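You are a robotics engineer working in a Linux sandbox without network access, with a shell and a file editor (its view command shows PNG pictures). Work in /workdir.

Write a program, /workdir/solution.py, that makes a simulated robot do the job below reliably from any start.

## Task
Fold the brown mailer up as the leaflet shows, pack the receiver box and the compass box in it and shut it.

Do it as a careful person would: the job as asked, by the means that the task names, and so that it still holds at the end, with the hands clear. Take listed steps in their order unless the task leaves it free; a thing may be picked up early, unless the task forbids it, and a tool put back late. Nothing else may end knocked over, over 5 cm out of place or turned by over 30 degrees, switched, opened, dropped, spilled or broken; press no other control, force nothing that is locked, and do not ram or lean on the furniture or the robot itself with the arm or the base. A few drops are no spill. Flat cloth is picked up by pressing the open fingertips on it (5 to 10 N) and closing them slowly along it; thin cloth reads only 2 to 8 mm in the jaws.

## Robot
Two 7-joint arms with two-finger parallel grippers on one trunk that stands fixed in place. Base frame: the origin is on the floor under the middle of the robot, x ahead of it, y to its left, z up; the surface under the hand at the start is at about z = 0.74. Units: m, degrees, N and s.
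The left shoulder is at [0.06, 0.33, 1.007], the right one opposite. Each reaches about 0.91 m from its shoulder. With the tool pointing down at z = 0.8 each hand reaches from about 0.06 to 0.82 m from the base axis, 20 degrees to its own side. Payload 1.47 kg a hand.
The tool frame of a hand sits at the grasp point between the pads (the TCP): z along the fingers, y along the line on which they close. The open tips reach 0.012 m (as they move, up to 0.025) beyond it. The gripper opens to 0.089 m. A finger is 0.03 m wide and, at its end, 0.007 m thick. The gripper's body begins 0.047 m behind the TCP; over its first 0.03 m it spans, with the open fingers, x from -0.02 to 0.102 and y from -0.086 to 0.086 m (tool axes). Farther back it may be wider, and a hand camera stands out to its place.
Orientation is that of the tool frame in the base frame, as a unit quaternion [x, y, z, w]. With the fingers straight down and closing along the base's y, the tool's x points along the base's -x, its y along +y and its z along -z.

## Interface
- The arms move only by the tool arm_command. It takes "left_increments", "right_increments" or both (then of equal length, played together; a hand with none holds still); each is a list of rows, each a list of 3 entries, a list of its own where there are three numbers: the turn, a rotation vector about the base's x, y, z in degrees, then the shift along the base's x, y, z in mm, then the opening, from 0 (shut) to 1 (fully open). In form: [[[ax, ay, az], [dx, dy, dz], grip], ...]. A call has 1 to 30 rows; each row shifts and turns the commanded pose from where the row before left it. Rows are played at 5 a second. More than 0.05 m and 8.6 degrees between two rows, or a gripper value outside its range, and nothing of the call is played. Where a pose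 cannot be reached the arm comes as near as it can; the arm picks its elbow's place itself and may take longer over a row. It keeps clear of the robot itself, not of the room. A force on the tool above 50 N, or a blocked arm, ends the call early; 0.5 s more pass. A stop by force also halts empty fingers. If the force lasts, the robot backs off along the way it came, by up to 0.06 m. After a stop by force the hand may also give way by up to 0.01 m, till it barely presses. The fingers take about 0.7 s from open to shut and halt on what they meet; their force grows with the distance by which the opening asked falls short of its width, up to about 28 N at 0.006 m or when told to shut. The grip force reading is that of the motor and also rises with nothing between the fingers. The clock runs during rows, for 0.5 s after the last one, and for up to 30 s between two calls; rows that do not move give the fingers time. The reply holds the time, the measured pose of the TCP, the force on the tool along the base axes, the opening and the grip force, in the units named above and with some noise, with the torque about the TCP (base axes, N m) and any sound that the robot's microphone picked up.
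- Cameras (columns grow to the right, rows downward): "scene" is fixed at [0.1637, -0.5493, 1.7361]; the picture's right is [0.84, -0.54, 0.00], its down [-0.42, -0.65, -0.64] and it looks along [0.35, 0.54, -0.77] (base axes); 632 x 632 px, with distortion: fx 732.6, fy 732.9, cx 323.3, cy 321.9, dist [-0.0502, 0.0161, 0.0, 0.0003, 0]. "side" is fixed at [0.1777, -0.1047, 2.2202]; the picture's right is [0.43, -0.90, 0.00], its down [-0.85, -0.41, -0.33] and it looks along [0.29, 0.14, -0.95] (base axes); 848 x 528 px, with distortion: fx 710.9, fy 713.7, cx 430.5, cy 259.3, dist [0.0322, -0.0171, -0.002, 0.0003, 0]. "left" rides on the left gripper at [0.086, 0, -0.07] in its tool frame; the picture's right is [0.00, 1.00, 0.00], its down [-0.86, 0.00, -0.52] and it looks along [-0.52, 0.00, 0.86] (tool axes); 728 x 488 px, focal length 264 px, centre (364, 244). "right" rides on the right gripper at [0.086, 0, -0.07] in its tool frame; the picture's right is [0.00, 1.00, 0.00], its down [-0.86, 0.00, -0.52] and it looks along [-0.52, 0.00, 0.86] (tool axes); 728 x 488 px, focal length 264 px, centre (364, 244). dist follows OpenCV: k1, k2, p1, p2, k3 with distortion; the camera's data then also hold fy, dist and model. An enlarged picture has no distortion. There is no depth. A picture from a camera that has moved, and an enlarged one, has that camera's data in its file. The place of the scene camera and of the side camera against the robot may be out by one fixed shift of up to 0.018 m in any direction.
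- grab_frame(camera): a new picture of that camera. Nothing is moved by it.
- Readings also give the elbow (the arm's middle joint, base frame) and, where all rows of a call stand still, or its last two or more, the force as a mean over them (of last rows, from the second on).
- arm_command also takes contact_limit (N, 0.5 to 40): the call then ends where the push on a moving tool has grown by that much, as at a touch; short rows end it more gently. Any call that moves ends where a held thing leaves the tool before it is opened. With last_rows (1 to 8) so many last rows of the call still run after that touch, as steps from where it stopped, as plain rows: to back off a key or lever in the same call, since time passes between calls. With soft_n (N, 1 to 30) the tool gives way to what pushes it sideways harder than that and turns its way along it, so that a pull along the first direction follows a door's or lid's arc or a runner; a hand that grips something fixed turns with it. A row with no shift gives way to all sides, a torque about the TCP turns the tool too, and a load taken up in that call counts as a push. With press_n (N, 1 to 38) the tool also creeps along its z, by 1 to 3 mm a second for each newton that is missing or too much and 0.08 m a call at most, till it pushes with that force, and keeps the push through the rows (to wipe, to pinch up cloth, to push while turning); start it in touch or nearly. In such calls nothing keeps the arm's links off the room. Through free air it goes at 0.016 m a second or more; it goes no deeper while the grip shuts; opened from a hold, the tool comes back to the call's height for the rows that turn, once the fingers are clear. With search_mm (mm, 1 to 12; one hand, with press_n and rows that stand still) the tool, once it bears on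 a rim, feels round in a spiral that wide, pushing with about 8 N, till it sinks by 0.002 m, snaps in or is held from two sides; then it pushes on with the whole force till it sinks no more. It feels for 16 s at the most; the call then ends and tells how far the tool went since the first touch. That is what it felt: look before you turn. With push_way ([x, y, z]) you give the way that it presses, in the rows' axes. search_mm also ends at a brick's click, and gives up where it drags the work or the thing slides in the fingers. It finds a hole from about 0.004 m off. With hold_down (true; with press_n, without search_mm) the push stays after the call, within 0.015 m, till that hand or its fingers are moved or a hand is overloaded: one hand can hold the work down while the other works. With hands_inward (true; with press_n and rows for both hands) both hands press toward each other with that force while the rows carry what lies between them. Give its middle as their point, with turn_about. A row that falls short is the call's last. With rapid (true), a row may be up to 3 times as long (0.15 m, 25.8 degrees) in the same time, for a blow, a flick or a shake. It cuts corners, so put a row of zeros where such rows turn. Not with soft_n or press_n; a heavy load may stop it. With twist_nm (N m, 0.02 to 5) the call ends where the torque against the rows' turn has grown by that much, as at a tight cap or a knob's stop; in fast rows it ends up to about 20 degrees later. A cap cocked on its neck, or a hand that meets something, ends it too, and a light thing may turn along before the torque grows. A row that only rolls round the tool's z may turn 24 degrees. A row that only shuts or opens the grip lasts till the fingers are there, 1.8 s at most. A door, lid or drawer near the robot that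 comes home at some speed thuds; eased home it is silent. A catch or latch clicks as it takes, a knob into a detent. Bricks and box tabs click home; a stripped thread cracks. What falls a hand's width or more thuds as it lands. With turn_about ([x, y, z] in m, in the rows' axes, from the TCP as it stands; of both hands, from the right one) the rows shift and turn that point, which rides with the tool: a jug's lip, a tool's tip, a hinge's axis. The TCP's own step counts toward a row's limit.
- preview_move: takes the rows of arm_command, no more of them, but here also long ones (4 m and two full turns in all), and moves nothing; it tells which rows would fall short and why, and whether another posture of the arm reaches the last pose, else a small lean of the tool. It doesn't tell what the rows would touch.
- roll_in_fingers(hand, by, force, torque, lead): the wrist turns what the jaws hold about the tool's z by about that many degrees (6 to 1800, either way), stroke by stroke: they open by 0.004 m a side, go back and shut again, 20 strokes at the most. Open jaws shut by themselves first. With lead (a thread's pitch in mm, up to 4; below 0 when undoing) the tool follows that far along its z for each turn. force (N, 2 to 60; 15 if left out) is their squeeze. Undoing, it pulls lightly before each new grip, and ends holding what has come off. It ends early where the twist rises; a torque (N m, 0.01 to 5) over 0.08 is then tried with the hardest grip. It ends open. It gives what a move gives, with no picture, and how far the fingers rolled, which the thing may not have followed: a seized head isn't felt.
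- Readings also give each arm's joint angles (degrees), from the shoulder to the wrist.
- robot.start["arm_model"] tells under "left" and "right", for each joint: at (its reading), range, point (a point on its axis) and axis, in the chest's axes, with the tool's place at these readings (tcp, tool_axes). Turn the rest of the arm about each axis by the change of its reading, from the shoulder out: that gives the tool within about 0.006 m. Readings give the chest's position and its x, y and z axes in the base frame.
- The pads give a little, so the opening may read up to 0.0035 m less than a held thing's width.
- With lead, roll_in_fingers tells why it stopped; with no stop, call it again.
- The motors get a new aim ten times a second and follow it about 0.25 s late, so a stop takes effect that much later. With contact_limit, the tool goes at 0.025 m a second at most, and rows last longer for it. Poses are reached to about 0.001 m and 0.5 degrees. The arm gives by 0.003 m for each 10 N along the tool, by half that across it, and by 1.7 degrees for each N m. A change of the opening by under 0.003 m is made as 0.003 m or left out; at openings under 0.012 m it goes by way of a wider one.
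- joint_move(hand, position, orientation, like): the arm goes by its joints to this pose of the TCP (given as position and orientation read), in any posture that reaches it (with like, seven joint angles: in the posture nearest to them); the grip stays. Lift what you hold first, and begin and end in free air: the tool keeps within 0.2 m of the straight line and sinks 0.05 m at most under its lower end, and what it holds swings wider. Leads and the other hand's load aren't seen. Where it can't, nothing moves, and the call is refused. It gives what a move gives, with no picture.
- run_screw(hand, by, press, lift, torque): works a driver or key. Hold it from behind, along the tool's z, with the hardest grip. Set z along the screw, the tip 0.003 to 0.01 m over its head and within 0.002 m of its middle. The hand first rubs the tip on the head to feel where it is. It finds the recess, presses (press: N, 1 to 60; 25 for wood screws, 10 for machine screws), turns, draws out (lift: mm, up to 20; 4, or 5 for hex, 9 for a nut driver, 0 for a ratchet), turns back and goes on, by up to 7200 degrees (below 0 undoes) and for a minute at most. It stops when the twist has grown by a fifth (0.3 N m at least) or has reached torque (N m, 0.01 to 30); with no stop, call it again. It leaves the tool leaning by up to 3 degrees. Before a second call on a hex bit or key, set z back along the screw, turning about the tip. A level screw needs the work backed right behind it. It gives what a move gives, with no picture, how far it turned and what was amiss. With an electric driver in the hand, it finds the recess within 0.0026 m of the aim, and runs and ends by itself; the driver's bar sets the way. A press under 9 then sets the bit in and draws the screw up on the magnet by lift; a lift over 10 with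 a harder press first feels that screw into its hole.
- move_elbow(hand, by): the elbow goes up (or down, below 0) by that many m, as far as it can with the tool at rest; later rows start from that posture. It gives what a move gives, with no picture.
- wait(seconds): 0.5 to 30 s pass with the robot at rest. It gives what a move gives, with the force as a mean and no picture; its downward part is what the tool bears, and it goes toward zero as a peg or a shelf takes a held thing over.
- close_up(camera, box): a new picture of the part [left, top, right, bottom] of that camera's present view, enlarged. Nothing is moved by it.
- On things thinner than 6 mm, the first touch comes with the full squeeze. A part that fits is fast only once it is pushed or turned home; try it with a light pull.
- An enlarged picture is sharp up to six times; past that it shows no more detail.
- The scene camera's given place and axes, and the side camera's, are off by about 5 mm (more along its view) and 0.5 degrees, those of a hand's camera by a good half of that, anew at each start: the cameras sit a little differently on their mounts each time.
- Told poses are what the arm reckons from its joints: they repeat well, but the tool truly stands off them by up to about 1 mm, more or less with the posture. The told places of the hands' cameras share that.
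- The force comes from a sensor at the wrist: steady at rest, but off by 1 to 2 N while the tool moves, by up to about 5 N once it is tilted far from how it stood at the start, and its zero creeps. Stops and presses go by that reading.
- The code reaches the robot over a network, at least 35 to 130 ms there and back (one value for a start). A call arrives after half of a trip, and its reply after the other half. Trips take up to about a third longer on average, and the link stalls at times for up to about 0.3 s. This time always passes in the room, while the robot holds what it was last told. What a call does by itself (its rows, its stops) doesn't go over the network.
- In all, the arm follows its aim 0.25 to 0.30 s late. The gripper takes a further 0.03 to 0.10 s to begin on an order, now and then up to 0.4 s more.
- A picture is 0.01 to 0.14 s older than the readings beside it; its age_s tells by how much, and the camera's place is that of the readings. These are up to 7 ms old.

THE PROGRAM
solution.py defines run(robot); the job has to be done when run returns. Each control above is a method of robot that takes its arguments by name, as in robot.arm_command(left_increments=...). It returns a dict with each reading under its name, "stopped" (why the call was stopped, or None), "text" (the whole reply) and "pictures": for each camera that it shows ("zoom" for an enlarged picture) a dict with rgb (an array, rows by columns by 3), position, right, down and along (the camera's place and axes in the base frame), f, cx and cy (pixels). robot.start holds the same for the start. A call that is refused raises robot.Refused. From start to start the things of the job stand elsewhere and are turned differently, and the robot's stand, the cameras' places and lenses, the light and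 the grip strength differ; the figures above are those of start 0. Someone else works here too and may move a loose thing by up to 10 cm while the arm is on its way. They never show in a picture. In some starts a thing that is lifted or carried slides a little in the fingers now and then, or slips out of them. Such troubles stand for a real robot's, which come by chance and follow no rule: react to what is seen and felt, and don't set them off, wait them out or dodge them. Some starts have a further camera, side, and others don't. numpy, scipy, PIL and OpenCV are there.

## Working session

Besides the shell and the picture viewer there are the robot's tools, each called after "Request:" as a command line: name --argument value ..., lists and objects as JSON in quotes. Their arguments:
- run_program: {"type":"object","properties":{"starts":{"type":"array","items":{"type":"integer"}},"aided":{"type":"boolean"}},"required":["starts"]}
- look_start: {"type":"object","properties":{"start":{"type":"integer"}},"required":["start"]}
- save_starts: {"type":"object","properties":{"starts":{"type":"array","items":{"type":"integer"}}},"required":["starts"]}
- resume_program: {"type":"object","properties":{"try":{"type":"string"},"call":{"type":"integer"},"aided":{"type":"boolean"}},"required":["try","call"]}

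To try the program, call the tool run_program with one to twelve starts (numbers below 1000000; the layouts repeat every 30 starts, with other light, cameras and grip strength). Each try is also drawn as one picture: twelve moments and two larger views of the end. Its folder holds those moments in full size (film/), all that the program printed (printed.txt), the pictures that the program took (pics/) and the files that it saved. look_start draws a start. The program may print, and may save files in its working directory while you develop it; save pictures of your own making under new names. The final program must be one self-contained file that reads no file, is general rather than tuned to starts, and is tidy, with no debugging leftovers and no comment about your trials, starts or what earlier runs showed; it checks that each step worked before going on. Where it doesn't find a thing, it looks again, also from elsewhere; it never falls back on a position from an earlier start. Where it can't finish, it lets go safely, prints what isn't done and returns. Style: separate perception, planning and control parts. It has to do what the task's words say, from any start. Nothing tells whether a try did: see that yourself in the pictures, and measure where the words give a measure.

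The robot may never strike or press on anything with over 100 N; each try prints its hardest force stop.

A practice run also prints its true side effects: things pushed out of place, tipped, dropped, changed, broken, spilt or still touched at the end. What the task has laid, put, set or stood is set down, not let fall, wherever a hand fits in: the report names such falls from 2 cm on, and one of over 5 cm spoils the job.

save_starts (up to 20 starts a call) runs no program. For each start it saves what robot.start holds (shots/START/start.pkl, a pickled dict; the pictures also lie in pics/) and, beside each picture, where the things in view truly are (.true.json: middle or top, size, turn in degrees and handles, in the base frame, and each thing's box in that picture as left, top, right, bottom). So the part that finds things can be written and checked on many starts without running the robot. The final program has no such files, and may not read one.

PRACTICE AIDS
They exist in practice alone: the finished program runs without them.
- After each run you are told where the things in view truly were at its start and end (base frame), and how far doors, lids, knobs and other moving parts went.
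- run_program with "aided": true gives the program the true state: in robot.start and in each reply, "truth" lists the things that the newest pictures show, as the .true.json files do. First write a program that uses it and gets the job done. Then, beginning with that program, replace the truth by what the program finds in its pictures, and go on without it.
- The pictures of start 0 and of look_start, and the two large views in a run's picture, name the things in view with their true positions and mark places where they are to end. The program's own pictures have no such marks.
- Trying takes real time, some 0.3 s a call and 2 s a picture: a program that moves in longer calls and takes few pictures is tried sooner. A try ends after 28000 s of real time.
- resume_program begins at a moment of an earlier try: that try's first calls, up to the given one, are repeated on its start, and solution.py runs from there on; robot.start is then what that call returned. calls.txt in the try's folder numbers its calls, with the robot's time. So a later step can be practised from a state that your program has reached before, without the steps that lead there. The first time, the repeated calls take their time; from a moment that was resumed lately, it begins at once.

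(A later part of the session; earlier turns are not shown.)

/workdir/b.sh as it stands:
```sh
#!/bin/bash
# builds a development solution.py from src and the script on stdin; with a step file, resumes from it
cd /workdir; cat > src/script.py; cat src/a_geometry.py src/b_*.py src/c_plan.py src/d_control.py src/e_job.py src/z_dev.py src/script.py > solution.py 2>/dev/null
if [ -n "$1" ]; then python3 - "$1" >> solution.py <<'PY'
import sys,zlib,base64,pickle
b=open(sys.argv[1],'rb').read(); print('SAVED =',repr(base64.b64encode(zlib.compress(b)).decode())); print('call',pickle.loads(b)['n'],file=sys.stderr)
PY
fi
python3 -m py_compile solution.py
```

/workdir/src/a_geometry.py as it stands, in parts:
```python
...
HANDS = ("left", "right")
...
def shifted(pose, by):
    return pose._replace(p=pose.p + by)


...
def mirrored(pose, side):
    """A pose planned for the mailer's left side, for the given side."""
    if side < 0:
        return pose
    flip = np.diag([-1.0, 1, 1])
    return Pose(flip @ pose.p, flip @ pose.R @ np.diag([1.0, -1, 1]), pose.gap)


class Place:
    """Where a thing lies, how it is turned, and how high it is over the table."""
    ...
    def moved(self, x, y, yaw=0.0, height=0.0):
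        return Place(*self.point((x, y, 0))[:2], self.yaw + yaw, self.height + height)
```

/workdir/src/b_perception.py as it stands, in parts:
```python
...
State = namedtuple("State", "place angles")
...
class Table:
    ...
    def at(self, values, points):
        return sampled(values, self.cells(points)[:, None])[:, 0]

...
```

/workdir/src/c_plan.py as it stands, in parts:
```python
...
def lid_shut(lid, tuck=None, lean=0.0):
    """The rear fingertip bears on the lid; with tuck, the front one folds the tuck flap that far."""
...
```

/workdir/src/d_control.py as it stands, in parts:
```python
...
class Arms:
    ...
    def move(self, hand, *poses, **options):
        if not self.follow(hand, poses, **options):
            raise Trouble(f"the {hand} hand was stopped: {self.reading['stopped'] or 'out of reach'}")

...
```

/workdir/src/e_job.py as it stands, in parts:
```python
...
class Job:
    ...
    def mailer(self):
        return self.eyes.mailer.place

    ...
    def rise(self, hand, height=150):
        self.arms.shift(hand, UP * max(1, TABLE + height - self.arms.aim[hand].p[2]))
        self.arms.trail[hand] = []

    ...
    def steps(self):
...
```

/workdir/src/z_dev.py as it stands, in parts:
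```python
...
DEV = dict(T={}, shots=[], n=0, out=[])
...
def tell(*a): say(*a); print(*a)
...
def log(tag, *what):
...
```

```bash
cd /workdir; for r in 078_start103 078_start113; do echo $r; sed -n '/== 16/,$p' runs/$r/log.txt | cut -c1-330; done; sed -n '/== 9 /,/== 10/p' runs/078_start113/log.txt | cut -c1-300
```

```text
078_start103
== 16 fold the tuck flap [475]
[480 t1096] look | 517.7 -1.2 -89.8 n226 s0.95 err [ 0.8 -2.7] -0.2 right back=90 lid=-1 LW=9 RW=0 || BW=89 FW=89 LBE=90? LFE=90 LIW=90? LLW=9? LOW=90? LWT=89 RBE=90 RFE=90 RIW=87 ROW=90 RWT=92
[486 t1114] pinched side |r e[ 0.6  0.5 -0.1] F[-0.  -0.7 -0.2] g9.6/0 | BW=89 FW=89 LBE=90? LFE=90 LIW=90 LLW=9? LOW=90? LWT=89 RBE=90 RFE=90 RIW=88 ROW=90 RWT=92 | off [ 0.8 -2.7  2. ] -0 tilt 0
[491 t1121] look | 516.7 -1.8 -89.8 n179 s0.87 err [ 0.2 -0.7] -0.2 left back=90 lid=-1 LW=9 RW=0 || BW=89 FW=89 LBE=90? LFE=90? LIW=90? LLW=9 LOW=90? LWT=89 RBE=90 RFE=90 RIW=88 ROW=90 RWT=92
[500 t1156] tuck set |l e[ 1.  -0.7  0.3] F[ 0.9 -2.   3.9] g3.1/0 |r e[1.  0.4 0.2] F[-1.3  1.3 -0.3] g9.6/0 | BW=89 FW=90 LBE=90? LFE=90? LIW=90? LLW=-23 LOW=90? LWT=89 RBE=90 RFE=90 RIW=88 ROW=90 RWT=92 TF=109 | off [ 0.2 -0.7  2. ] -0 tilt 0
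[509 t1171] look | 516.5 -1.9 -89.9 n203 s0.92 err [ 0.1 -1.5] -0.1 left back=90 lid=0 LW=-9 RW=-0 tuck=64 || BW=89 FW=90 LBE=90? LFE=90? LIW=90? LLW=-9 LOW=90? LWT=89 RBE=90 RFE=90 RIW=88 ROW=90 RWT=92 TF=64
== 17 fold the left wing [509]
[516 t1206] wing set |l e[-0.6  0.5 -0.4] F[-0.8 -0.6  0.1] g0.0/0 |r e[ 0.9  0.8 -0. ] F[ 0.7  0.5 -0.2] g9.6/0 | BW=89? FW=90 LBE=90 LFE=90? LIW=90 LLW=146 LOW=90 LWT=89 lid=-2 RBE=90 RFE=90 RIW=88 ROW=90 RWT=92 TF=64? | off [ 0.1 -0.5  3. ] -0 tilt 1
[522 t1218] look | 517.0 -2.2 -89.7 n186 s0.93 err [-0.2 -2. ] -0.3 left back=91 lid=-3 LW=91 RW=-1 tuck=64 || BW=90 FW=90 LBE=90? LFE=90? LIW=90? LLW=87 LOW=90? LWT=89 RBE=90 RFE=90 RIW=88 ROW=90 RWT=92 TF=64
== 18 fold the right wing [522]
[533 t1239] look | 517.0 -2.1 -89.7 n215 s0.96 err [-0.1 -2. ] -0.3 left back=91 lid=-3 LW=91 RW=-1 tuck=64 || BW=90 FW=90 LBE=90 LFE=90 LIW=90 LLW=87 LOW=90 LWT=89 RBE=90? RFE=90 RIW=88? ROW=90? RWT=91 TF=64
[539 t1256] pinched side |l e[-0.2 -0.2  0.1] F[-0.  -0.6  0.4] g9.6/0 | BW=90 FW=90 LBE=90 LFE=90 LIW=91 LLW=87 LOW=90 LWT=89 RBE=90? RFE=90 RIW=88 ROW=90? RWT=91 TF=64 | off [-0.1 -1.   2. ] -0 tilt 0
[544 t1264] look | 518.4 -1.2 -89.8 n222 s0.97 err [ 0.8 -2.5] -0.2 right back=91 lid=-2 LW=87 RW=-1 tuck=64 || BW=90 FW=90 LBE=90 LFE=90 LIW=91 LLW=87 LOW=90 LWT=89 RBE=90? RFE=90? RIW=89? ROW=90? RWT=91 TF=64
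[551 t1302] wing set |r e[ 1.9 -0.4 -0.3] F[ 0.8 -1.2  0.3] g0.0/0 |l e[-0.2  0.2  0.2] F[-1.5  0.5  0.5] g9.6/0 | BW=90? FW=90 LBE=90 LFE=90 LIW=91 LLW=87 LOW=90 LWT=89 lid=-2 RBE=90 RFE=90? RIW=89 RLW=148 ROW=90 RWT=91 TF=64? | off [-0.2 -1.4  2. ] 1 tilt 1
[557 t1315] look | 519.1 -0.5 -89.9 n190 s0.98 err [ 1.5 -3.1] -0.1 right back=91 lid=-2 LW=87 RW=90 tuck=64 || BW=90 FW=90 LBE=90 LFE=90 LIW=91 LLW=87 LOW=90 LWT=89 RBE=90? RFE=90? RIW=89? RLW=89 ROW=90? RWT=91 TF=64
== 19 shut the lid [557]
[569 t1344] pressing |l e[0.5 0.9 5.3] F[-0.4 -1.6 10.6] g0.0/0 | BW=90 FW=90 LBE=90 LFE=90 LIW=91 LLW=87 LOW=90 LWT=88 RBE=90? RFE=90? RIW=89? RLW=89 ROW=90? RWT=91 TF=64 | off [ 1.5 -3.1  1. ] -0 tilt 0
[574 t1350] look | 518.8 -1.0 -89.7 n211 s0.95 err [ 0.9 -2.8] -0.3 right back=91 lid=-3 LW=87 RW=91 tuck=64 || BW=90 FW=90 LBE=90 LFE=90 LIW=91 LLW=87 LOW=90 LWT=88 RBE=90? RFE=90? RIW=89? RLW=89 ROW=90? RWT=91 TF=64
[580 t1372] shutting |r e[ 0.  -0.8  2.4] F[-0.4  0.4  3. ] g86.1/85 |l e[0.2 1.3 5.2] F[-0.4 -0.9  9.9] g0.0/0 | BW=90 FW=90 LBE=90 LFE=90 LIW=91 LLW=89 LOW=90 LWT=88 lid=50 RBE=90? RFE=90 RIW=89? RLW=89 ROW=90? RWT=91 TF=64 | off [ 0.9 -2.8  1. ] -0 tilt 0
[582 t1380] shutting |r e[-0.1 -2.7  1.5] F[-0.  -3.6  1.8] g33.3/32 |l e[0.4 1.9 5.4] F[ 0.2  0.5 11.2] g0.0/0 | BW=90? FW=90 LBE=90 LFE=90 LIW=91 LLW=88 LOW=90 LWT=88 lid=71 RBE=90? RFE=90 RIW=89? RLW=89 ROW=90? RWT=91 TF=106 | off [ 2.  -0.8  1. ] 1 tilt 0
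[583 t1384] shutting |r e[-0.  -0.9  1.6] F[ 0.5 -0.4  3.4] g86.1/85 |l e[0.3 1.9 5.3] F[ 0.1  0.5 11. ] g0.0/0 | BW=90? FW=89 LBE=90 LFE=90 LIW=91 LLW=89 LOW=90 LWT=88 lid=91 RBE=90? RFE=90 RIW=89? RLW=89 ROW=90? RWT=91 TF=88 | off [ 2.  -0.8  1. ] 1 tilt 0
[597 t1423] look | 519.8 -1.5 -89.2 n201 s0.98 err [ 1.5 -1.9] 0.2 right back=92 lid=96 LW=87 RW=91 tuck=90 || BW=91 FW=89 LBE=90? LFE=90? LIW=91? LLW=89 LOW=90? LWT=88 lid=91 RBE=90 RFE=90 RIW=89 RLW=89 ROW=90 RWT=91 TF=88
DONE BW=91 FW=89 LBE=90 LFE=90 LIW=91 LLW=89 LOW=90 LWT=88 lid=91 RBE=90 RFE=90 RIW=89 RLW=89 ROW=90 RWT=91 TF=88
078_start113
== 16 fold the tuck flap [533]
[538 t1207] look | 529.6 -4.4 -90.7 n234 s0.97 err [0.6 0.4] 0.7 right back=90 lid=-1 LW=9 RW=0 || BW=90 FW=90 LBE=90? LFE=90 LIW=89? LLW=9? LOW=90? LWT=90 RBE=90 RFE=90 RIW=90 ROW=90 RWT=90
[544 t1223] pinched side |r e[ 0.1 -0.4  0.7] F[ 0.  -0.1  0.1] g9.7/0 | BW=90 FW=90 LBE=90? LFE=90 LIW=89 LLW=9? LOW=90? LWT=90 RBE=90 RFE=90 RIW=91 ROW=90 RWT=90 | off [-0.4  0.4  2. ] -0 tilt 0
[549 t1230] look | 529.6 -4.4 -90.6 n191 s0.90 err [-0.4  0.4] -0.4 left back=90 lid=-0 LW=9 RW=0 || BW=90 FW=90 LBE=90? LFE=90? LIW=89? LLW=9 LOW=90? LWT=90 RBE=90 RFE=90 RIW=91 ROW=90 RWT=90
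[558 t1264] tuck set |l e[ 0.7 -0.2  0.5] F[ 1.1 -3.3  0. ] g3.2/0 |r e[-0.1 -0.3  1. ] F[-0.8  1.6  0.8] g9.7/0 | BW=89 FW=90 LBE=90? LFE=90? LIW=89? LLW=-22 LOW=90? LWT=90 lid=2 RBE=90 RFE=90 RIW=91 ROW=90 RWT=90 TF=108 | off [-0.4  1.4  2. ] -0 tilt 0
[567 t1278] look | 529.7 -4.4 -90.7 n211 s0.97 err [-0.4  0.3] -0.3 left back=90 lid=1 LW=-8 RW=-0 tuck=64 || BW=90 FW=90 LBE=90? LFE=90? LIW=89? LLW=-8 LOW=90? LWT=90 RBE=90 RFE=90 RIW=91 ROW=90 RWT=90 TF=64
== 17 fold the left wing [567]
[574 t1313] wing set |l e[-1.  -1.3 -0.4] F[-1.5 -1.8 -1.1] g0.0/0 |r e[ 0.4 -0.7  0.8] F[1.  0.7 0.1] g9.7/0 | BW=90? FW=90 LBE=90 LFE=90? LIW=89 LLW=143 LOW=90 LWT=90 lid=-2 RBE=90 RFE=90 RIW=91 ROW=90 RWT=90 TF=64? | off [0.6 1.3 2. ] -0 tilt 1
[580 t1324] look | 529.7 -4.6 -90.6 n193 s0.95 err [-0.6  0.3] -0.4 left back=91 lid=-2 LW=84 RW=-1 tuck=64 || BW=90 FW=90 LBE=90? LFE=90? LIW=89? LLW=85 LOW=90? LWT=90 RBE=90 RFE=90 RIW=91 ROW=90 RWT=90 TF=64
== 18 fold the right wing [580]
[591 t1341] look | 529.8 -4.5 -90.5 n223 s0.98 err [-0.5  0.2] -0.5 left back=91 lid=-3 LW=85 RW=-1 tuck=64 || BW=90 FW=90 LBE=90 LFE=90 LIW=89 LLW=85 LOW=90 LWT=90 RBE=90? RFE=90 RIW=91? ROW=90? RWT=89 TF=64
[597 t1359] pinched side |l e[ 0.1  0.1 -0. ] F[ 0.4  0.  -0.4] g9.7/0 | BW=90 FW=90 LBE=90 LFE=90 LIW=90 LLW=85 LOW=90 LWT=90 RBE=90? RFE=90 RIW=91 ROW=90? RWT=89 TF=64 | off [0.5 0.2 2. ] 1 tilt 0
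[602 t1365] look | 530.1 -4.8 -90.7 n201 s0.93 err [ 0.2 -0.1] 0.7 right back=91 lid=-2 LW=85 RW=-1 tuck=64 || BW=90 FW=90 LBE=90 LFE=90 LIW=90 LLW=85 LOW=90 LWT=90 RBE=90? RFE=90? RIW=91? ROW=90? RWT=89 TF=64
[609 t1400] wing set |r e[ 1.1  0.1 -0.9] F[-0.4 -0.  -0.5] g0.0/0 |l e[-0.1 -0.2 -0. ] F[-0.5  1.  -0.4] g9.7/0 | BW=90? FW=90 LBE=90 LFE=90 LIW=90 LLW=85 LOW=90 LWT=90 lid=-3 RBE=90 RFE=90? RIW=91 RLW=146 ROW=90 RWT=88 TF=64? | off [-0.8  0.9  2. ] 1 tilt 0
[615 t1411] look | 530.3 -5.0 -90.7 n188 s0.95 err [-0.  -0.3] 0.7 right back=91 lid=-3 LW=85 RW=91 tuck=64 || BW=89 FW=90 LBE=90 LFE=90 LIW=90 LLW=85 LOW=90 LWT=90 RBE=90? RFE=90? RIW=91? RLW=87 ROW=90? RWT=88 TF=64
== 19 shut the lid [615]
[627 t1438] pressing |l e[1.  2.1 5.5] F[-0.4 -0.9 10.4] g0.0/0 | BW=89 FW=90 LBE=90 LFE=90 LIW=90 LLW=85 LOW=90 LWT=89 RBE=90? RFE=90? RIW=91? RLW=87 ROW=90? RWT=88 TF=64 | off [-0.  -0.3  1. ] 1 tilt 0
[632 t1443] look | 530.6 -4.8 -90.5 n213 s0.97 err [ 0.2 -0.6] 0.5 right back=91 lid=-4 LW=86 RW=91 tuck=64 || BW=89 FW=90 LBE=90 LFE=90 LIW=90 LLW=84 LOW=90 LWT=89 RBE=90? RFE=90? RIW=91? RLW=87 ROW=90? RWT=88 TF=64
[638 t1462] shutting |r e[ 0.2 -0.4  0. ] F[-1.   2.   0.9] g85.5/85 |l e[1.1 2.2 5.5] F[ 0.  -0.7 10.2] g0.0/0 | BW=90 FW=90 LBE=90 LFE=90 LIW=90 LLW=88 LOW=90 LWT=89 lid=51 RBE=90? RFE=90 RIW=91? RLW=88 ROW=90? RWT=88 TF=64 | off [ 0.2 -0.6  1. ] -0 tilt 0
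[640 t1470] shutting |r e[ 0.2 -1.1  0.6] F[-0.5 -2.2  3. ] g33.2/32 |l e[1.1 2.6 5.6] F[ 0.1  0.  10. ] g0.0/0 | BW=90? FW=90 LBE=90 LFE=90 LIW=90 LLW=88 LOW=90 LWT=89 lid=69 RBE=90? RFE=90 RIW=91? RLW=88 ROW=90? RWT=88 TF=109 | off [0.2 0.4 1. ] 1 tilt 0
[641 t1474] shutting |r e[ 0.1 -0.3  0.3] F[-0.1  0.2  2.4] g86.0/85 |l e[1.  2.6 5.6] F[ 0.1 -0.1 10. ] g0.0/0 | BW=90? FW=89 LBE=90 LFE=90 LIW=90 LLW=89 LOW=90 LWT=89 lid=91 RBE=90? RFE=90 RIW=91? RLW=89 ROW=90? RWT=88 TF=88 | off [0.2 0.4 1. ] 1 tilt 0
[655 t1511] look | 530.7 -4.9 -90.4 n174 s0.99 err [0.1 0.3] 0.4 right back=92 lid=96 LW=86 RW=91 tuck=90 || BW=91 FW=89 LBE=90? LFE=90? LIW=90? LLW=89 LOW=90? LWT=89 lid=91 RBE=90 RFE=90 RIW=91 RLW=89 ROW=90 RWT=88 TF=88
DONE BW=91 FW=89 LBE=90 LFE=90 LIW=90 LLW=89 LOW=90 LWT=89 lid=91 RBE=90 RFE=90 RIW=91 RLW=89 ROW=90 RWT=88 TF=88
== 9 fold in the left front ear [217]
[224 t530] ear -1 |l e[ 0.4  0.4 -0. ] F[-0.6 -0.1  0.1] g0.0/0 |r e[ 0.8 -0.8 -0.7] F[ 0.3 -0.5 -0.2] g2.8/0 | BW=74 FW=83 LBE=89 LFE=151 LLW=10 | off [0.4 0.1 2. ] 0 tilt 0
[230 t542] look | 527.7 -0.8 -90.2 n252 s0.97 err [0.2 0.3] 0.2 left front=83 back=75 lid=-0 LW=9 RW=-0 LFE=48 || BW=74 FW=83 LBE=89 LFE=90 LLW=10
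[230 t542] TROUBLE the left front ear stands at 48 degrees |l e[-0.5  0.7 -0.1] F[ 0.1  0.  -0.2] g0.0/0 |r e[ 1.1 -0.6 -0.7] F[ 0.3  0.3 -0.4] g2.8/0 | BW=74 FW=83 LBE=89 LFE=90 LLW=10 | off [0.2 0.3 2. ] 0 tilt 0
[245 t568] look | 527.2 -1.4 -90.4 n276 s0.97 err [-0.4  0.8] 0.4 right front=83 back=73 lid=1 LW=9 RW=1 LFE=49 || BW=74 FW=83 LBE=89? LFE=90 LLW=10
[248 t572] receiver | 740.2 339.7 -84.3 n59 s1.00 err [-0.2  0.8] 0.3
[253 t579] compass | 654.1 -370.1 -64.5 n45 s0.85 err [1.2 0.5] 0.5
[259 t588] look | 526.9 -1.2 -90.3 n277 s0.97 err [-0.2  1.1] 0.3 right front=84 back=73 lid=1 LW=9 RW=1 LFE=49 || BW=74 FW=83 LBE=89? LFE=90 LLW=10
[265 t605] pinched front |r e[ 0.3 -0.5 -0.6] F[ 0.4 -0.1  0.1] g2.8/0 | BW=74 FW=83 LBE=89 LFE=90 LLW=10? | off [-0.2  0.1  2. ] 0 tilt 0
[270 t611] look | 526.7 -1.1 -90.1 n253 s0.97 err [-0.1  0.3] 0.1 left front=83 back=75 lid=-0 LW=9 RW=0 LFE=49 || BW=74 FW=83 LBE=89 LFE=90 LLW=10
[277 t646] ear -1 |l e[-0.7  0.3  0.4] F[-0.7 -0.   0.1] g0.0/0 |r e[ 0.3 -0.6 -0.6] F[ 0.7 -0.1  0.2] g2.8/0 | BW=74 FW=83 LBE=89 LFE=151 LLW=10 | off [-0.1  0.3  2. ] 0 tilt 0
[283 t658] look | 526.5 -0.9 -90.2 n252 s0.97 err [0.1 0.5] 0.2 left front=83 back=75 lid=-0 LW=9 RW=-0 LFE=91 || BW=74 FW=83 LBE=89 LFE=90 LLW=10
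== 10 fold in the right back ear [283]
```

```bash
cd /workdir && cat > /tmp/s.py <<'EOF'
def script(j, first):
    a = j.arms; hand = 'right'
    p = a.pose(hand); q = shifted(lid_shut(0), Y * 15)
    R = p.R @ q.R.T; yaw = np.degrees(np.arctan2(R[1, 0], R[0, 0]))
    o = p.p - Place(0, 0, yaw).R @ q.p
    j.eyes.mailer = State(Place(o[0], o[1], yaw), {})
    tell(o, yaw); log('start', *HANDS)
    a.aim[hand] = j.mailer.pose(q)
    push = [*(lid_shut(a) for a in steps(0, 55, 5))]
    fold = [lid_shut(55, a) for a in steps(50, 113, 6)]
    lead = [lid_shut(a, 113) for a in steps(55, 71, 3)]
    press = [lid_shut(a, lean=-5) for a in steps(75, 93, 3)]
    a.move(hand, *j.at(hand, *push), pace=5, settle=1); log('pushed', hand)
    for n, path in (('fold', fold), ('lead', lead), ('press', press)):
        for i, pose in enumerate(path):
            a.move(hand, *j.at(hand, pose), pace=5); log(f'{n} {i}', hand)
EOF
./b.sh < /tmp/s.py
```

```text
(no output)
```

Request:
resume_program --try "077_start103" --call 626 --aided true

```text
start 103: the program ran to its end; ended at 1471 s after 2 calls; force stops 0; side effects: dx mailer left roll is still touched; picture: runs/079_start103/film.png
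truly, at the start (base frame, m): brown mailer middle [0.511, 0.092, 0.741], turned -18.0 degrees; receiver box middle [0.49, 0.423, 0.748], turned 50.0 degrees; brown mailer inside top [0.512, 0.095, 0.743], turned -18.0 degrees; compass box middle [0.567, -0.185, 0.748], turned -139.0 degrees; brown mailer front wall middle [0.484, 0.01, 0.741], turned to 0.0 degrees (shut 90.0, open 0.0); brown mailer right front ear middle [0.594, -0.024, 0.741], turned to -0.0 degrees (shut 90.0, open 0.0); brown mailer left front ear middle [0.375, 0.047, 0.741], turned to -0.0 degrees (shut 90.0, open 0.0); brown mailer left lid wing middle [0.465, 0.287, 0.741], turned to 0.0 degrees (shut 90.0, open 0.0); brown mailer left back ear middle [0.428, 0.208, 0.741], turned to 0.0 degrees (shut 90.0, open 0.0); brown mailer lid middle [0.564, 0.254, 0.741], turned to -0.0 degrees (shut 90.0, open 0.0); brown mailer right outer wall middle [0.628, 0.053, 0.741], turned to -0.0 degrees (shut 90.0, open 0.0); brown mailer left outer wall middle [0.394, 0.13, 0.741], turned to -0.0 degrees (shut 90.0, open 0.0); brown mailer tuck flap middle [0.589, 0.33, 0.741], turned to -0.0 degrees (shut 90.0, open 0.0); brown mailer back wall middle [0.537, 0.174, 0.741], turned to -0.0 degrees (shut 90.0, open 0.0); brown mailer right wall top middle [0.659, 0.043, 0.741], turned to 0.0 degrees (shut 90.0, open 0.0); brown mailer left wall top middle [0.362, 0.14, 0.741], turned to -0.0 degrees (shut 90.0, open 0.0)
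truly, at the end (base frame, m): brown mailer middle [0.51, -0.009, 0.741], turned -90.0 degrees; receiver box middle [0.509, 0.024, 0.751], turned 0.0 degrees; brown mailer inside top [0.514, -0.009, 0.743], turned -90.0 degrees; compass box middle [0.51, -0.037, 0.751], turned 0.0 degrees; brown mailer left wall top middle [0.51, 0.082, 0.801], turned to 87.4 degrees (shut 90.0, open 0.0); brown mailer left lid wing middle [0.508, 0.074, 0.815], turned to 88.0 degrees (shut 90.0, open 0.0); brown mailer left outer wall middle [0.51, 0.085, 0.771], turned to 89.5 degrees (shut 90.0, open 0.0); brown mailer left inner wall middle [0.51, 0.078, 0.772], turned to 91.9 degrees (shut 90.0, open 0.0); brown mailer left front ear middle [0.479, 0.082, 0.769], turned to 89.5 degrees (shut 90.0, open 0.0); brown mailer left back ear middle [0.542, 0.081, 0.769], turned to 89.5 degrees (shut 90.0, open 0.0); brown mailer lid middle [0.521, -0.009, 0.833], turned to 53.6 degrees (shut 90.0, open 0.0); brown mailer tuck flap middle [0.452, -0.009, 0.857], turned to 51.9 degrees (shut 90.0, open 0.0); brown mailer back wall middle [0.566, -0.009, 0.771], turned to 90.8 degrees (shut 90.0, open 0.0); brown mailer front wall middle [0.454, -0.009, 0.771], turned to 90.6 degrees (shut 90.0, open 0.0); brown mailer right lid wing middle [0.508, -0.091, 0.815], turned to 89.0 degrees (shut 90.0, open 0.0); brown mailer right wall top middle [0.51, -0.099, 0.801], turned to 89.0 degrees (shut 90.0, open 0.0)
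truly, parts that move: brown mailer front wall turns from 90 (shut) to 0 (open) degrees: 0 at the start, 0 to 144.7 on the way, 90.6 at the end; brown mailer right front ear turns from 90 (shut) to 0 (open) degrees: -0 at the start, -23.3 to 152.1 on the way, 89.5 at the end; brown mailer left front ear turns from 90 (shut) to 0 (open) degrees: -0 at the start, -23.3 to 150.8 on the way, 89.5 at the end; brown mailer left lid wing turns from 90 (shut) to 0 (open) degrees: 0 at the start, -23.5 to 145.6 on the way, 88 at the end; brown mailer left back ear turns from 90 (shut) to 0 (open) degrees: 0 at the start, -13.3 to 151.7 on the way, 89.5 at the end; brown mailer lid turns from 90 (shut) to 0 (open) degrees: -0 at the start, -2.5 to 86.2 on the way, 53.6 at the end; brown mailer right outer wall turns from 90 (shut) to 0 (open) degrees: -0 at the start, -0 to 90.4 on the way, 89.5 at the end; brown mailer left outer wall turns from 90 (shut) to 0 (open) degrees: -0 at the start, -0 to 93.8 on the way, 89.5 at the end
[573.2  -7.9 739. ] 89.83791837077695
TROUBLE [2] the right hand was stopped: out of reach
real 21 s, cpu 2
```

```bash
cd /workdir && sed -i 's/q = shifted(lid_shut(0), Y \* 15)/q = mirrored(shifted(lid_shut(0), Y * 15), 1)/' /tmp/s.py && ./b.sh < /tmp/s.py; grep -n "def mirrored" -A8 src/a_geometry.py
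```

```text
91:def mirrored(pose, side):
92-    """A pose planned for the mailer's left side, for the given side."""
93-    if side < 0:
94-        return pose
95-    flip = np.diag([-1.0, 1, 1])
96-    return Pose(flip @ pose.p, flip @ pose.R @ np.diag([1.0, -1, 1]), pose.gap)
97-
98-
99-class Place:
```

Request:
resume_program --try "077_start103" --call 626 --aided true

```text
start 103: the program ran to its end; ended at 1499 s after 27 calls; force stops 0; side effects: dx mailer lid is still touched; dx mailer left roll is still touched; picture: runs/080_start103/film.png
truly, at the start (base frame, m): brown mailer middle [0.511, 0.092, 0.741], turned -18.0 degrees; receiver box middle [0.49, 0.423, 0.748], turned 50.0 degrees; brown mailer inside top [0.512, 0.095, 0.743], turned -18.0 degrees; compass box middle [0.567, -0.185, 0.748], turned -139.0 degrees; brown mailer front wall middle [0.484, 0.01, 0.741], turned to 0.0 degrees (shut 90.0, open 0.0); brown mailer right front ear middle [0.594, -0.024, 0.741], turned to -0.0 degrees (shut 90.0, open 0.0); brown mailer left front ear middle [0.375, 0.047, 0.741], turned to -0.0 degrees (shut 90.0, open 0.0); brown mailer left lid wing middle [0.465, 0.287, 0.741], turned to 0.0 degrees (shut 90.0, open 0.0); brown mailer left back ear middle [0.428, 0.208, 0.741], turned to 0.0 degrees (shut 90.0, open 0.0); brown mailer lid middle [0.564, 0.254, 0.741], turned to -0.0 degrees (shut 90.0, open 0.0); brown mailer right outer wall middle [0.628, 0.053, 0.741], turned to -0.0 degrees (shut 90.0, open 0.0); brown mailer left outer wall middle [0.394, 0.13, 0.741], turned to -0.0 degrees (shut 90.0, open 0.0); brown mailer tuck flap middle [0.589, 0.33, 0.741], turned to -0.0 degrees (shut 90.0, open 0.0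); brown mailer back wall middle [0.537, 0.174, 0.741], turned to -0.0 degrees (shut 90.0, open 0.0); brown mailer right wall top middle [0.659, 0.043, 0.741], turned to 0.0 degrees (shut 90.0, open 0.0); brown mailer left wall top middle [0.362, 0.14, 0.741], turned to -0.0 degrees (shut 90.0, open 0.0)
truly, at the end (base frame, m): brown mailer middle [0.513, -0.008, 0.741], turned -89.0 degrees; compass box middle [0.514, -0.037, 0.751], turned 1.0 degrees; brown mailer left wall top middle [0.511, 0.082, 0.801], turned to 87.4 degrees (shut 90.0, open 0.0); brown mailer tuck flap middle [0.442, -0.009, 0.786], turned to 52.2 degrees (shut 90.0, open 0.0); brown mailer left lid wing middle [0.51, 0.074, 0.782], turned to 88.8 degrees (shut 90.0, open 0.0); brown mailer left outer wall middle [0.511, 0.086, 0.771], turned to 89.5 degrees (shut 90.0, open 0.0); brown mailer front wall middle [0.457, -0.009, 0.771], turned to 90.6 degrees (shut 90.0, open 0.0); brown mailer left inner wall middle [0.512, 0.078, 0.772], turned to 91.9 degrees (shut 90.0, open 0.0); brown mailer left front ear middle [0.48, 0.081, 0.769], turned to 89.5 degrees (shut 90.0, open 0.0); brown mailer lid middle [0.514, -0.008, 0.803], turned to 85.7 degrees (shut 90.0, open 0.0); brown mailer right lid wing middle [0.513, -0.09, 0.782], turned to 89.0 degrees (shut 90.0, open 0.0); brown mailer right wall top middle [0.515, -0.098, 0.801], turned to 88.7 degrees (shut 90.0, open 0.0); brown mailer right inner wall middle [0.515, -0.094, 0.772], turned to 90.6 degrees (shut 90.0, open 0.0); brown mailer right outer wall middle [0.515, -0.101, 0.771], turned to 89.5 degrees (shut 90.0, open 0.0); brown mailer back wall middle [0.569, -0.007, 0.771], turned to 91.3 degrees (shut 90.0, open 0.0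); mailer leaflet middle [0.836, 0.037, 0.873], turned -83.0 degrees
truly, parts that move: brown mailer front wall turns from 90 (shut) to 0 (open) degrees: 0 at the start, 0 to 91.3 on the way, 90.6 at the end; brown mailer right front ear turns from 90 (shut) to 0 (open) degrees: -0 at the start, -0 to -0 on the way, -0 at the end; brown mailer left front ear turns from 90 (shut) to 0 (open) degrees: -0 at the start, -0 to 89.5 on the way, 89.5 at the end; brown mailer left lid wing turns from 90 (shut) to 0 (open) degrees: 0 at the start, 0 to 88.8 on the way, 88.8 at the end; brown mailer left back ear turns from 90 (shut) to 0 (open) degrees: 0 at the start, 0 to 0 on the way, 0 at the end; brown mailer lid turns from 90 (shut) to 0 (open) degrees: -0 at the start, -0 to 85.7 on the way, 85.7 at the end; brown mailer right outer wall turns from 90 (shut) to 0 (open) degrees: -0 at the start, -0 to 89.5 on the way, 89.5 at the end; brown mailer left outer wall turns from 90 (shut) to 0 (open) degrees: -0 at the start, -0 to 89.5 on the way, 89.5 at the end
[512.2  -7.7 739. ] -90.16208162922307
real 89 s, cpu 1
```

```bash
cd /workdir && cat runs/080_start103/log.txt | sed 's/LBE.*lid=/lid=/; s/RBE.*TF/TF/' | cut -c1-250
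```

```text
[512.2  -7.7 739. ] -90.16208162922307
[0 t1462] start |l e[0. 0. 0.] F[ 0.7 -0.1 10.6] g0.0/0 |r e[0. 0. 0.] F[ 0.7 -0.2 -0.8] g84.8/85 | BW=91 FW=91 LIW=92 LLW=88 LOW=90 LWT=87 lid=54 RIW=90 RLW=89 ROW=90 RWT=89 TF=52 | off [ 1.3 -2.2  1. ] 0 tilt 0
[1 t1468] pushed |r e[-0.2  0.  -0.3] F[ 0.5 -0.2 -1. ] g84.8/85 | BW=91 FW=91 LIW=92 LLW=88 LOW=90 LWT=87 lid=54 RIW=90 RLW=89 ROW=90 RWT=89 TF=52 | off [ 1.3 -2.2  1. ] 0 tilt 0
[2 t1470] fold 0 |r e[ 0.2 -0.  -0.2] F[ 0.6 -0.4 -0.9] g50.7/50 | BW=91 FW=91 LIW=92 LLW=88 LOW=90 LWT=87 lid=54 RIW=90 RLW=89 ROW=90 RWT=89 TF=52 | off [ 1.3 -2.2  1. ] 0 tilt 0
[3 t1471] fold 1 |r e[0.2 0.2 0. ] F[ 0.5 -0.7 -0.7] g50.7/49 | BW=91 FW=91 LIW=92 LLW=88 LOW=90 LWT=87 lid=54 RIW=90 RLW=89 ROW=90 RWT=89 TF=55 | off [ 1.3 -2.2  1. ] 0 tilt 0
[4 t1473] fold 2 |r e[0.2 0.1 0.4] F[ 0.3 -0.3 -0.9] g47.6/48 | BW=91 FW=91 LIW=92 LLW=88 LOW=90 LWT=87 lid=55 RIW=90 RLW=89 ROW=90 RWT=89 TF=62 | off [ 1.3 -2.2  1. ] 0 tilt 0
[5 t1474] fold 3 |r e[-0.2 -0.4  0.7] F[ 0.8 -1.  -0.2] g47.6/47 | BW=91 FW=91 LIW=92 LLW=88 LOW=90 LWT=87 lid=55 RIW=90 RLW=89 ROW=90 RWT=89 TF=64 | off [ 1.3 -2.2  1. ] 0 tilt 0
[6 t1474] fold 4 |r e[0.4 0.  0.1] F[ 0.5 -1.5 -0.5] g45.2/45 | BW=90 FW=91 LIW=92 LLW=88 LOW=90 LWT=87 lid=56 RIW=90 RLW=89 ROW=90 RWT=89 TF=72 | off [ 1.3 -2.2  1. ] 0 tilt 0
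[7 t1476] fold 5 |r e[0.5 0.2 0.9] F[-0.3 -1.9  0.1] g45.2/44 | BW=90 FW=91 LIW=92 LLW=88 LOW=90 LWT=87 lid=56 RIW=90 RLW=89 ROW=90 RWT=89 TF=74 | off [ 1.3 -2.2  1. ] 0 tilt 0
[8 t1477] fold 6 |r e[ 0.7  0.  -0.2] F[ 1.5 -2.8  0. ] g42.4/42 | BW=90 FW=91 LIW=92 LLW=88 LOW=90 LWT=87 lid=57 RIW=90 RLW=89 ROW=90 RWT=89 TF=82 | off [ 1.3 -1.2  1. ] 0 tilt 0
[9 t1478] fold 7 |r e[0.6 0.3 0.5] F[ 1.5 -2.6  0.2] g40.0/40 | BW=89 FW=91 LIW=92 LLW=88 LOW=90 LWT=87 lid=58 RIW=90 RLW=89 ROW=90 RWT=89 TF=88 | off [ 1.3 -1.2  1. ] 0 tilt 0
[10 t1480] fold 8 |r e[ 0.1 -0.6  0.6] F[ 1.5 -3.2  0.3] g40.0/38 | BW=89 FW=91 LIW=92 LLW=88 LOW=90 LWT=87 lid=58 RIW=90 RLW=89 ROW=90 RWT=89 TF=89 | off [ 1.3 -1.2  1. ] 0 tilt 0
[11 t1480] fold 9 |r e[-0.  -0.6  0.6] F[ 0.2 -3.3  0.8] g37.7/36 | BW=89 FW=91 LIW=92 LLW=88 LOW=90 LWT=87 lid=59 RIW=90 RLW=89 ROW=90 RWT=89 TF=94 | off [ 1.3 -1.2  1. ] 0 tilt 0
[12 t1481] fold 10 |r e[ 0.5 -0.4  0.6] F[ 2.3 -3.9  1. ] g35.1/34 | BW=88 FW=91 LIW=92 LLW=88 LOW=90 LWT=87 lid=59 RIW=90 RLW=89 ROW=90 RWT=89 TF=98 | off [ 0.3 -0.2  1. ] 1 tilt 0
[13 t1483] fold 11 |r e[ 0.5 -0.9  0.1] F[ 1.6 -4.1  0.9] g32.8/32 | BW=88 FW=91 LIW=92 LLW=88 LOW=90 LWT=87 lid=60 RIW=90 RLW=89 ROW=90 RWT=89 TF=103 | off [0.3 0.8 1. ] 1 tilt 0
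[14 t1484] lead 0 |r e[ 0.5 -0.8  0.2] F[ 1.5 -4.1  1.1] g32.8/32 | BW=88 FW=90 LIW=92 LLW=88 LOW=90 LWT=87 lid=60 RIW=90 RLW=89 ROW=90 RWT=89 TF=103 | off [0.3 0.8 1. ] 1 tilt 0
[15 t1485] lead 1 |r e[ 0.3 -0.7  0.5] F[ 1.4 -3.6  0.2] g32.8/32 | BW=88 FW=90 LIW=92 LLW=88 LOW=90 LWT=87 lid=62 RIW=90 RLW=89 ROW=90 RWT=89 TF=102 | off [0.3 0.8 1. ] 1 tilt 0
[16 t1486] lead 2 |r e[ 0.1 -1.2  0.9] F[ 1.9 -3.2  1.6] g32.8/32 | BW=88 FW=90 LIW=92 LLW=88 LOW=90 LWT=87 lid=64 RIW=90 RLW=89 ROW=90 RWT=89 TF=101 | off [0.3 0.8 1. ] 1 tilt 0
[17 t1487] lead 3 |r e[-0.9 -0.7  2.9] F[ 2.3 -3.   4. ] g33.3/32 | BW=88 FW=90 LIW=92 LLW=88 LOW=90 LWT=87 lid=65 RIW=90 RLW=89 ROW=90 RWT=89 TF=100 | off [0.3 0.8 1. ] 1 tilt 0
[18 t1489] lead 4 |r e[-1.4 -0.2  6.3] F[ 3.2 -3.8  9.6] g34.1/32 | BW=88 FW=90 LIW=92 LLW=88 LOW=90 LWT=87 lid=65 RIW=90 RLW=89 ROW=90 RWT=89 TF=100 | off [0.3 0.8 1. ] 1 tilt 0
[19 t1490] lead 5 |r e[-1.1  0.2  9.7] F[ 4.  -4.7 14.6] g35.9/32 | BW=88 FW=91 LIW=92 LLW=88 LOW=90 LWT=87 lid=64 RIW=90 RLW=89 ROW=90 RWT=89 TF=101 | off [0.3 0.8 1. ] 1 tilt 0
[20 t1491] lead 6 |r e[-1.2  0.5 12.5] F[ 6.3 -6.4 20.2] g39.3/32 | BW=89 FW=91 LIW=92 LLW=88 LOW=90 LWT=87 lid=64 RIW=90 RLW=89 ROW=90 RWT=89 TF=102 | off [0.3 0.8 1. ] 1 tilt 0
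[21 t1493] press 0 |r e[0.6 0.5 0.3] F[ 0.9  0.9 -0.2] g85.5/85 | BW=91 FW=89 LIW=92 LLW=89 LOW=90 LWT=87 lid=74 RIW=91 RLW=89 ROW=90 RWT=89 TF=65 | off [0.3 1.8 1. ] 1 tilt 0
[22 t1494] press 1 |r e[ 0.2  0.3 -0.2] F[0.6 0.  0.9] g85.5/85 | BW=91 FW=89 LIW=92 LLW=89 LOW=90 LWT=87 lid=77 RIW=91 RLW=89 ROW=90 RWT=89 TF=65 | off [0.3 0.8 1. ] 1 tilt 0
[23 t1495] press 2 |r e[0.3 0.2 0.1] F[1.1 0.2 0.1] g85.5/85 | BW=91 FW=89 LIW=92 LLW=89 LOW=90 LWT=87 lid=80 RIW=91 RLW=89 ROW=90 RWT=89 TF=65 | off [0.3 0.8 1. ] 1 tilt 0
[24 t1496] press 3 |r e[0.1 0.5 1. ] F[-0.6 -0.2  0.9] g85.5/85 | BW=91 FW=89 LIW=92 LLW=89 LOW=90 LWT=87 lid=83 RIW=91 RLW=89 ROW=90 RWT=89 TF=65 | off [0.3 0.8 1. ] 1 tilt 0
[25 t1497] press 4 |r e[0.4 0.5 2. ] F[-0.1 -0.1  3.2] g86.1/85 | BW=91 FW=90 LIW=92 LLW=89 LOW=90 LWT=87 lid=84 RIW=91 RLW=89 ROW=90 RWT=89 TF=59 | off [0.3 0.8 1. ] 1 tilt 0
[26 t1498] press 5 |r e[0.2 2.5 3.4] F[0.6 0.9 5.1] g86.8/85 | BW=91 FW=90 LIW=92 LLW=89 LOW=90 LWT=87 lid=85 RIW=91 RLW=89 ROW=90 RWT=89 TF=55 | off [0.3 0.8 1. ] 1 tilt 0
[27 t1499] press 6 |r e[0.2 4.6 5.2] F[1.6 3.  6.9] g87.6/85 | BW=91 FW=91 LIW=92 LLW=89 LOW=90 LWT=87 lid=86 RIW=91 RLW=89 ROW=90 RWT=89 TF=52 | off [0.3 0.8 1. ] 1 tilt 0
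```

```bash
cd /workdir && cat > /tmp/s0.py <<'EOF'
def script(j, first):
    a = j.arms; hand = 'right'
    p = a.pose(hand); q = mirrored(shifted(lid_shut(0), Y * 15), 1)
    R = p.R @ q.R.T; yaw = np.degrees(np.arctan2(R[1, 0], R[0, 0]))
    o = p.p - Place(0, 0, yaw).R @ q.p
    a.aim[hand] = Place(o[0], o[1], yaw).pose(q)
    j.eyes.mailer = State(Place(o[0], o[1], yaw).moved(0, DY, 0), {})
    push = [*(lid_shut(a) for a in steps(0, 55, 5))]
    fold = [lid_shut(55, a) for a in steps(50, T, 6)]
    lead = [lid_shut(a, T) for a in steps(55, 71, 3)]
    press = [lid_shut(a, lean=-5) for a in steps(75, 93, 3)]
    a.move(hand, *j.at(hand, *push), pace=5, settle=1); log('pushed', hand)
    for n, path in (('fold', fold), ('lead', lead), ('press', press)):
        for i in range(0, len(path), 2):
            a.move(hand, *j.at(hand, *path[i:i+2]), pace=5); log(f'{n} {i}', hand)
    j.rise(hand); log('end', hand)
    print('\n'.join(__import__('re').sub(r'LIW.*lid=|RIW.*RWT=\d+', '', l) for l in DEV['out']))
EOF
(cat /tmp/s0.py; echo "T=127; DY=0") | ./b.sh
```

```text
(no output)
```

Request:
resume_program --try "077_start103" --call 626 --aided true

```text
start 103: the program ran to its end; ended at 1497 s after 21 calls; force stops 0; side effects: none; picture: runs/081_start103/film.png
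truly, at the start (base frame, m): brown mailer middle [0.511, 0.092, 0.741], turned -18.0 degrees; receiver box middle [0.49, 0.423, 0.748], turned 50.0 degrees; brown mailer inside top [0.512, 0.095, 0.743], turned -18.0 degrees; compass box middle [0.567, -0.185, 0.748], turned -139.0 degrees; brown mailer front wall middle [0.484, 0.01, 0.741], turned to 0.0 degrees (shut 90.0, open 0.0); brown mailer right front ear middle [0.594, -0.024, 0.741], turned to -0.0 degrees (shut 90.0, open 0.0); brown mailer left front ear middle [0.375, 0.047, 0.741], turned to -0.0 degrees (shut 90.0, open 0.0); brown mailer left lid wing middle [0.465, 0.287, 0.741], turned to 0.0 degrees (shut 90.0, open 0.0); brown mailer left back ear middle [0.428, 0.208, 0.741], turned to 0.0 degrees (shut 90.0, open 0.0); brown mailer lid middle [0.564, 0.254, 0.741], turned to -0.0 degrees (shut 90.0, open 0.0); brown mailer right outer wall middle [0.628, 0.053, 0.741], turned to -0.0 degrees (shut 90.0, open 0.0); brown mailer left outer wall middle [0.394, 0.13, 0.741], turned to -0.0 degrees (shut 90.0, open 0.0); brown mailer tuck flap middle [0.589, 0.33, 0.741], turned to -0.0 degrees (shut 90.0, open 0.0); brown mailer back wall middle [0.537, 0.174, 0.741], turned to -0.0 degrees (shut 90.0, open 0.0); brown mailer right wall top middle [0.659, 0.043, 0.741], turned to 0.0 degrees (shut 90.0, open 0.0); brown mailer left wall top middle [0.362, 0.14, 0.741], turned to -0.0 degrees (shut 90.0, open 0.0)
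truly, at the end (base frame, m): brown mailer middle [0.513, -0.014, 0.741], turned -90.0 degrees; receiver box middle [0.512, 0.02, 0.751], turned 1.0 degrees; brown mailer inside top [0.517, -0.014, 0.743], turned -90.0 degrees; compass box middle [0.513, -0.042, 0.751], turned 1.0 degrees; brown mailer left wall top middle [0.513, 0.077, 0.801], turned to 87.2 degrees (shut 90.0, open 0.0); brown mailer tuck flap middle [0.454, -0.014, 0.856], turned to 51.9 degrees (shut 90.0, open 0.0); brown mailer left lid wing middle [0.51, 0.069, 0.815], turned to 88.0 degrees (shut 90.0, open 0.0); brown mailer left outer wall middle [0.513, 0.08, 0.771], turned to 89.5 degrees (shut 90.0, open 0.0); brown mailer left inner wall middle [0.513, 0.073, 0.772], turned to 92.1 degrees (shut 90.0, open 0.0); brown mailer lid middle [0.523, -0.014, 0.832], turned to 53.9 degrees (shut 90.0, open 0.0); brown mailer front wall middle [0.457, -0.014, 0.771], turned to 90.9 degrees (shut 90.0, open 0.0); brown mailer right lid wing middle [0.511, -0.096, 0.815], turned to 89.0 degrees (shut 90.0, open 0.0); brown mailer right wall top middle [0.514, -0.104, 0.801], turned to 88.5 degrees (shut 90.0, open 0.0); brown mailer back wall middle [0.569, -0.013, 0.771], turned to 91.3 degrees (shut 90.0, open 0.0); brown mailer right inner wall middle [0.514, -0.1, 0.772], turned to 90.8 degrees (shut 90.0, open 0.0); brown mailer right outer wall middle [0.514, -0.107, 0.771], turned to 89.5 degrees (shut 90.0, open 0.0)
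truly, parts that move: brown mailer front wall turns from 90 (shut) to 0 (open) degrees: 0 at the start, 0 to 91.3 on the way, 90.9 at the end; brown mailer right front ear turns from 90 (shut) to 0 (open) degrees: -0 at the start, -0 to -0 on the way, -0 at the end; brown mailer left front ear turns from 90 (shut) to 0 (open) degrees: -0 at the start, -0 to -0 on the way, -0 at the end; brown mailer left lid wing turns from 90 (shut) to 0 (open) degrees: 0 at the start, 0 to 88.9 on the way, 88 at the end; brown mailer left back ear turns from 90 (shut) to 0 (open) degrees: 0 at the start, 0 to 0 on the way, 0 at the end; brown mailer lid turns from 90 (shut) to 0 (open) degrees: -0 at the start, -0 to 86.1 on the way, 53.9 at the end; brown mailer right outer wall turns from 90 (shut) to 0 (open) degrees: -0 at the start, -0 to 89.5 on the way, 89.5 at the end; brown mailer left outer wall turns from 90 (shut) to 0 (open) degrees: -0 at the start, -0 to 89.9 on the way, 89.5 at the end
[1 t1468] pushed |r e[-0.3  0.5  0.2] F[ 0.7 -0.2 -1. ] g84.8/85 | BW=91 FW=91 54  TF=52 | off [ 1.3 -2.2  1. ] 0 tilt 0
[2 t1470] fold 0 |r e[ 0.4 -0.2 -0.1] F[ 1.2 -0.2 -0.4] g50.7/49 | BW=91 FW=91 55  TF=55 | off [ 1.3 -2.2  1. ] 0 tilt 0
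[3 t1472] fold 2 |r e[-0.1  0.  -0. ] F[ 0.3 -1.  -0.4] g47.6/47 | BW=91 FW=91 56  TF=65 | off [ 1.3 -2.2  1. ] 0 tilt 0
[4 t1473] fold 4 |r e[ 0.4 -0.   0.4] F[ 0.7 -1.6 -0.4] g42.4/43 | BW=90 FW=91 57  TF=78 | off [ 1.3 -2.2  1. ] 0 tilt 0
[5 t1474] fold 6 |r e[ 0.4 -0.9  0.2] F[ 1.1 -2.8  0.6] g40.0/40 | BW=89 FW=91 58  TF=87 | off [ 1.3 -1.2  1. ] 0 tilt 0
[6 t1476] fold 8 |r e[ 0.5 -0.5  0.2] F[ 1.5 -3.5  0.6] g37.7/36 | BW=89 FW=91 59  TF=96 | off [ 0.3 -1.2  1. ] 0 tilt 0
[7 t1477] fold 10 |r e[ 0.8 -0.7 -0.2] F[ 2.2 -4.3  1.1] g32.5/31 | BW=88 FW=91 60  TF=101 | off [0.3 2.8 1. ] 2 tilt 0
   MOVED [8] receiver box [0.512, 0.025, 0.751] [0.519, 0.025, 0.751] 2.0
   MOVED [8] compass box [0.515, -0.036, 0.751] [0.522, -0.036, 0.751] 2.0
   STOPPED [8] stopped in row 2 (right hand): the held thing left the tool; the commanded pose is now the measured one
[12 t1484] fold 12 |r e[ 0.8 -1.  -0.5] F[ 2.  -5.   1.1] g27.6/27 | BW=88 FW=90 61  TF=99 | off [0.3 9.8 1. ] 2 tilt 0
[13 t1485] lead 0 |r e[ 0.9 -0.2 -0. ] F[ 1.6 -2.8  0.5] g27.6/27 | BW=88 FW=90 63  TF=99 | off [0.3 9.8 1. ] 2 tilt 0
[14 t1486] lead 2 |r e[0.2 1.8 5.4] F[ 4.2 -2.4  9.6] g29.1/27 | BW=88 FW=90 64  TF=100 | off [ 0.3 10.8  1. ] 2 tilt 0
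[15 t1488] lead 4 |r e[ 0.3  3.3 11.5] F[ 8.7 -4.7 21.1] g33.5/27 | BW=89 FW=91 63  TF=102 | off [ 0.3 10.8  1. ] 2 tilt 0
[16 t1490] lead 6 |r e[ 0.   4.1 14.6] F[ 9.5 -5.5 25.7] g35.1/27 | BW=90 FW=91 63  TF=102 | off [ 0.3 10.8  1. ] 2 tilt 0
   MOVED [17] compass box [0.523, -0.036, 0.751] [0.518, -0.041, 0.751] 1.0
[17 t1493] press 0 |r e[-0.3  1.3 -0.7] F[ 0.4 -1.1  0.4] g85.3/85 | BW=91 FW=89 78  TF=65 | off [5.3 5.8 1. ] 0 tilt 0
[18 t1494] press 2 |r e[-0.1  0.4 -0.4] F[ 0.3 -0.9  0.9] g85.5/85 | BW=91 FW=90 84  TF=62 | off [5.3 5.8 1. ] 0 tilt 0
[19 t1495] press 4 |r e[0.1 3.3 2.6] F[0.8 1.1 4.6] g86.3/85 | BW=91 FW=90 85  TF=55 | off [5.3 5.8 1. ] 0 tilt 0
[20 t1496] press 6 |r e[0.1 3.5 3.5] F[1.  2.1 6.3] g87.1/85 | BW=91 FW=91 86  TF=50 | off [5.3 2.8 1. ] 0 tilt 0
[21 t1497] end |r e[ 0.7  1.1 -0.6] F[ 0.6 -0.4 -0.7] g85.3/85 | BW=91 FW=91 54  TF=52 | off [6.3 0.8 1. ] 0 tilt 0
real 82 s, cpu 2
```

```bash
cd /workdir && sed -i 's/^    push = /    a.load("left", HOLD); log("held", "left")\n    push = /' /tmp/s0.py && sed -i "s/log(f'{n} {i}', hand)/log(f'{n} {i}', hand, 'left')/" /tmp/s0.py && sed -i 's/a.load("left", HOLD)/[a.bear("left", UP * f) for f in (17, HOLD, HOLD)]/' /tmp/s0.py && (cat /tmp/s0.py; echo "T=120; DY=0; HOLD=24") | ./b.sh
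```

```text
(no output)
```

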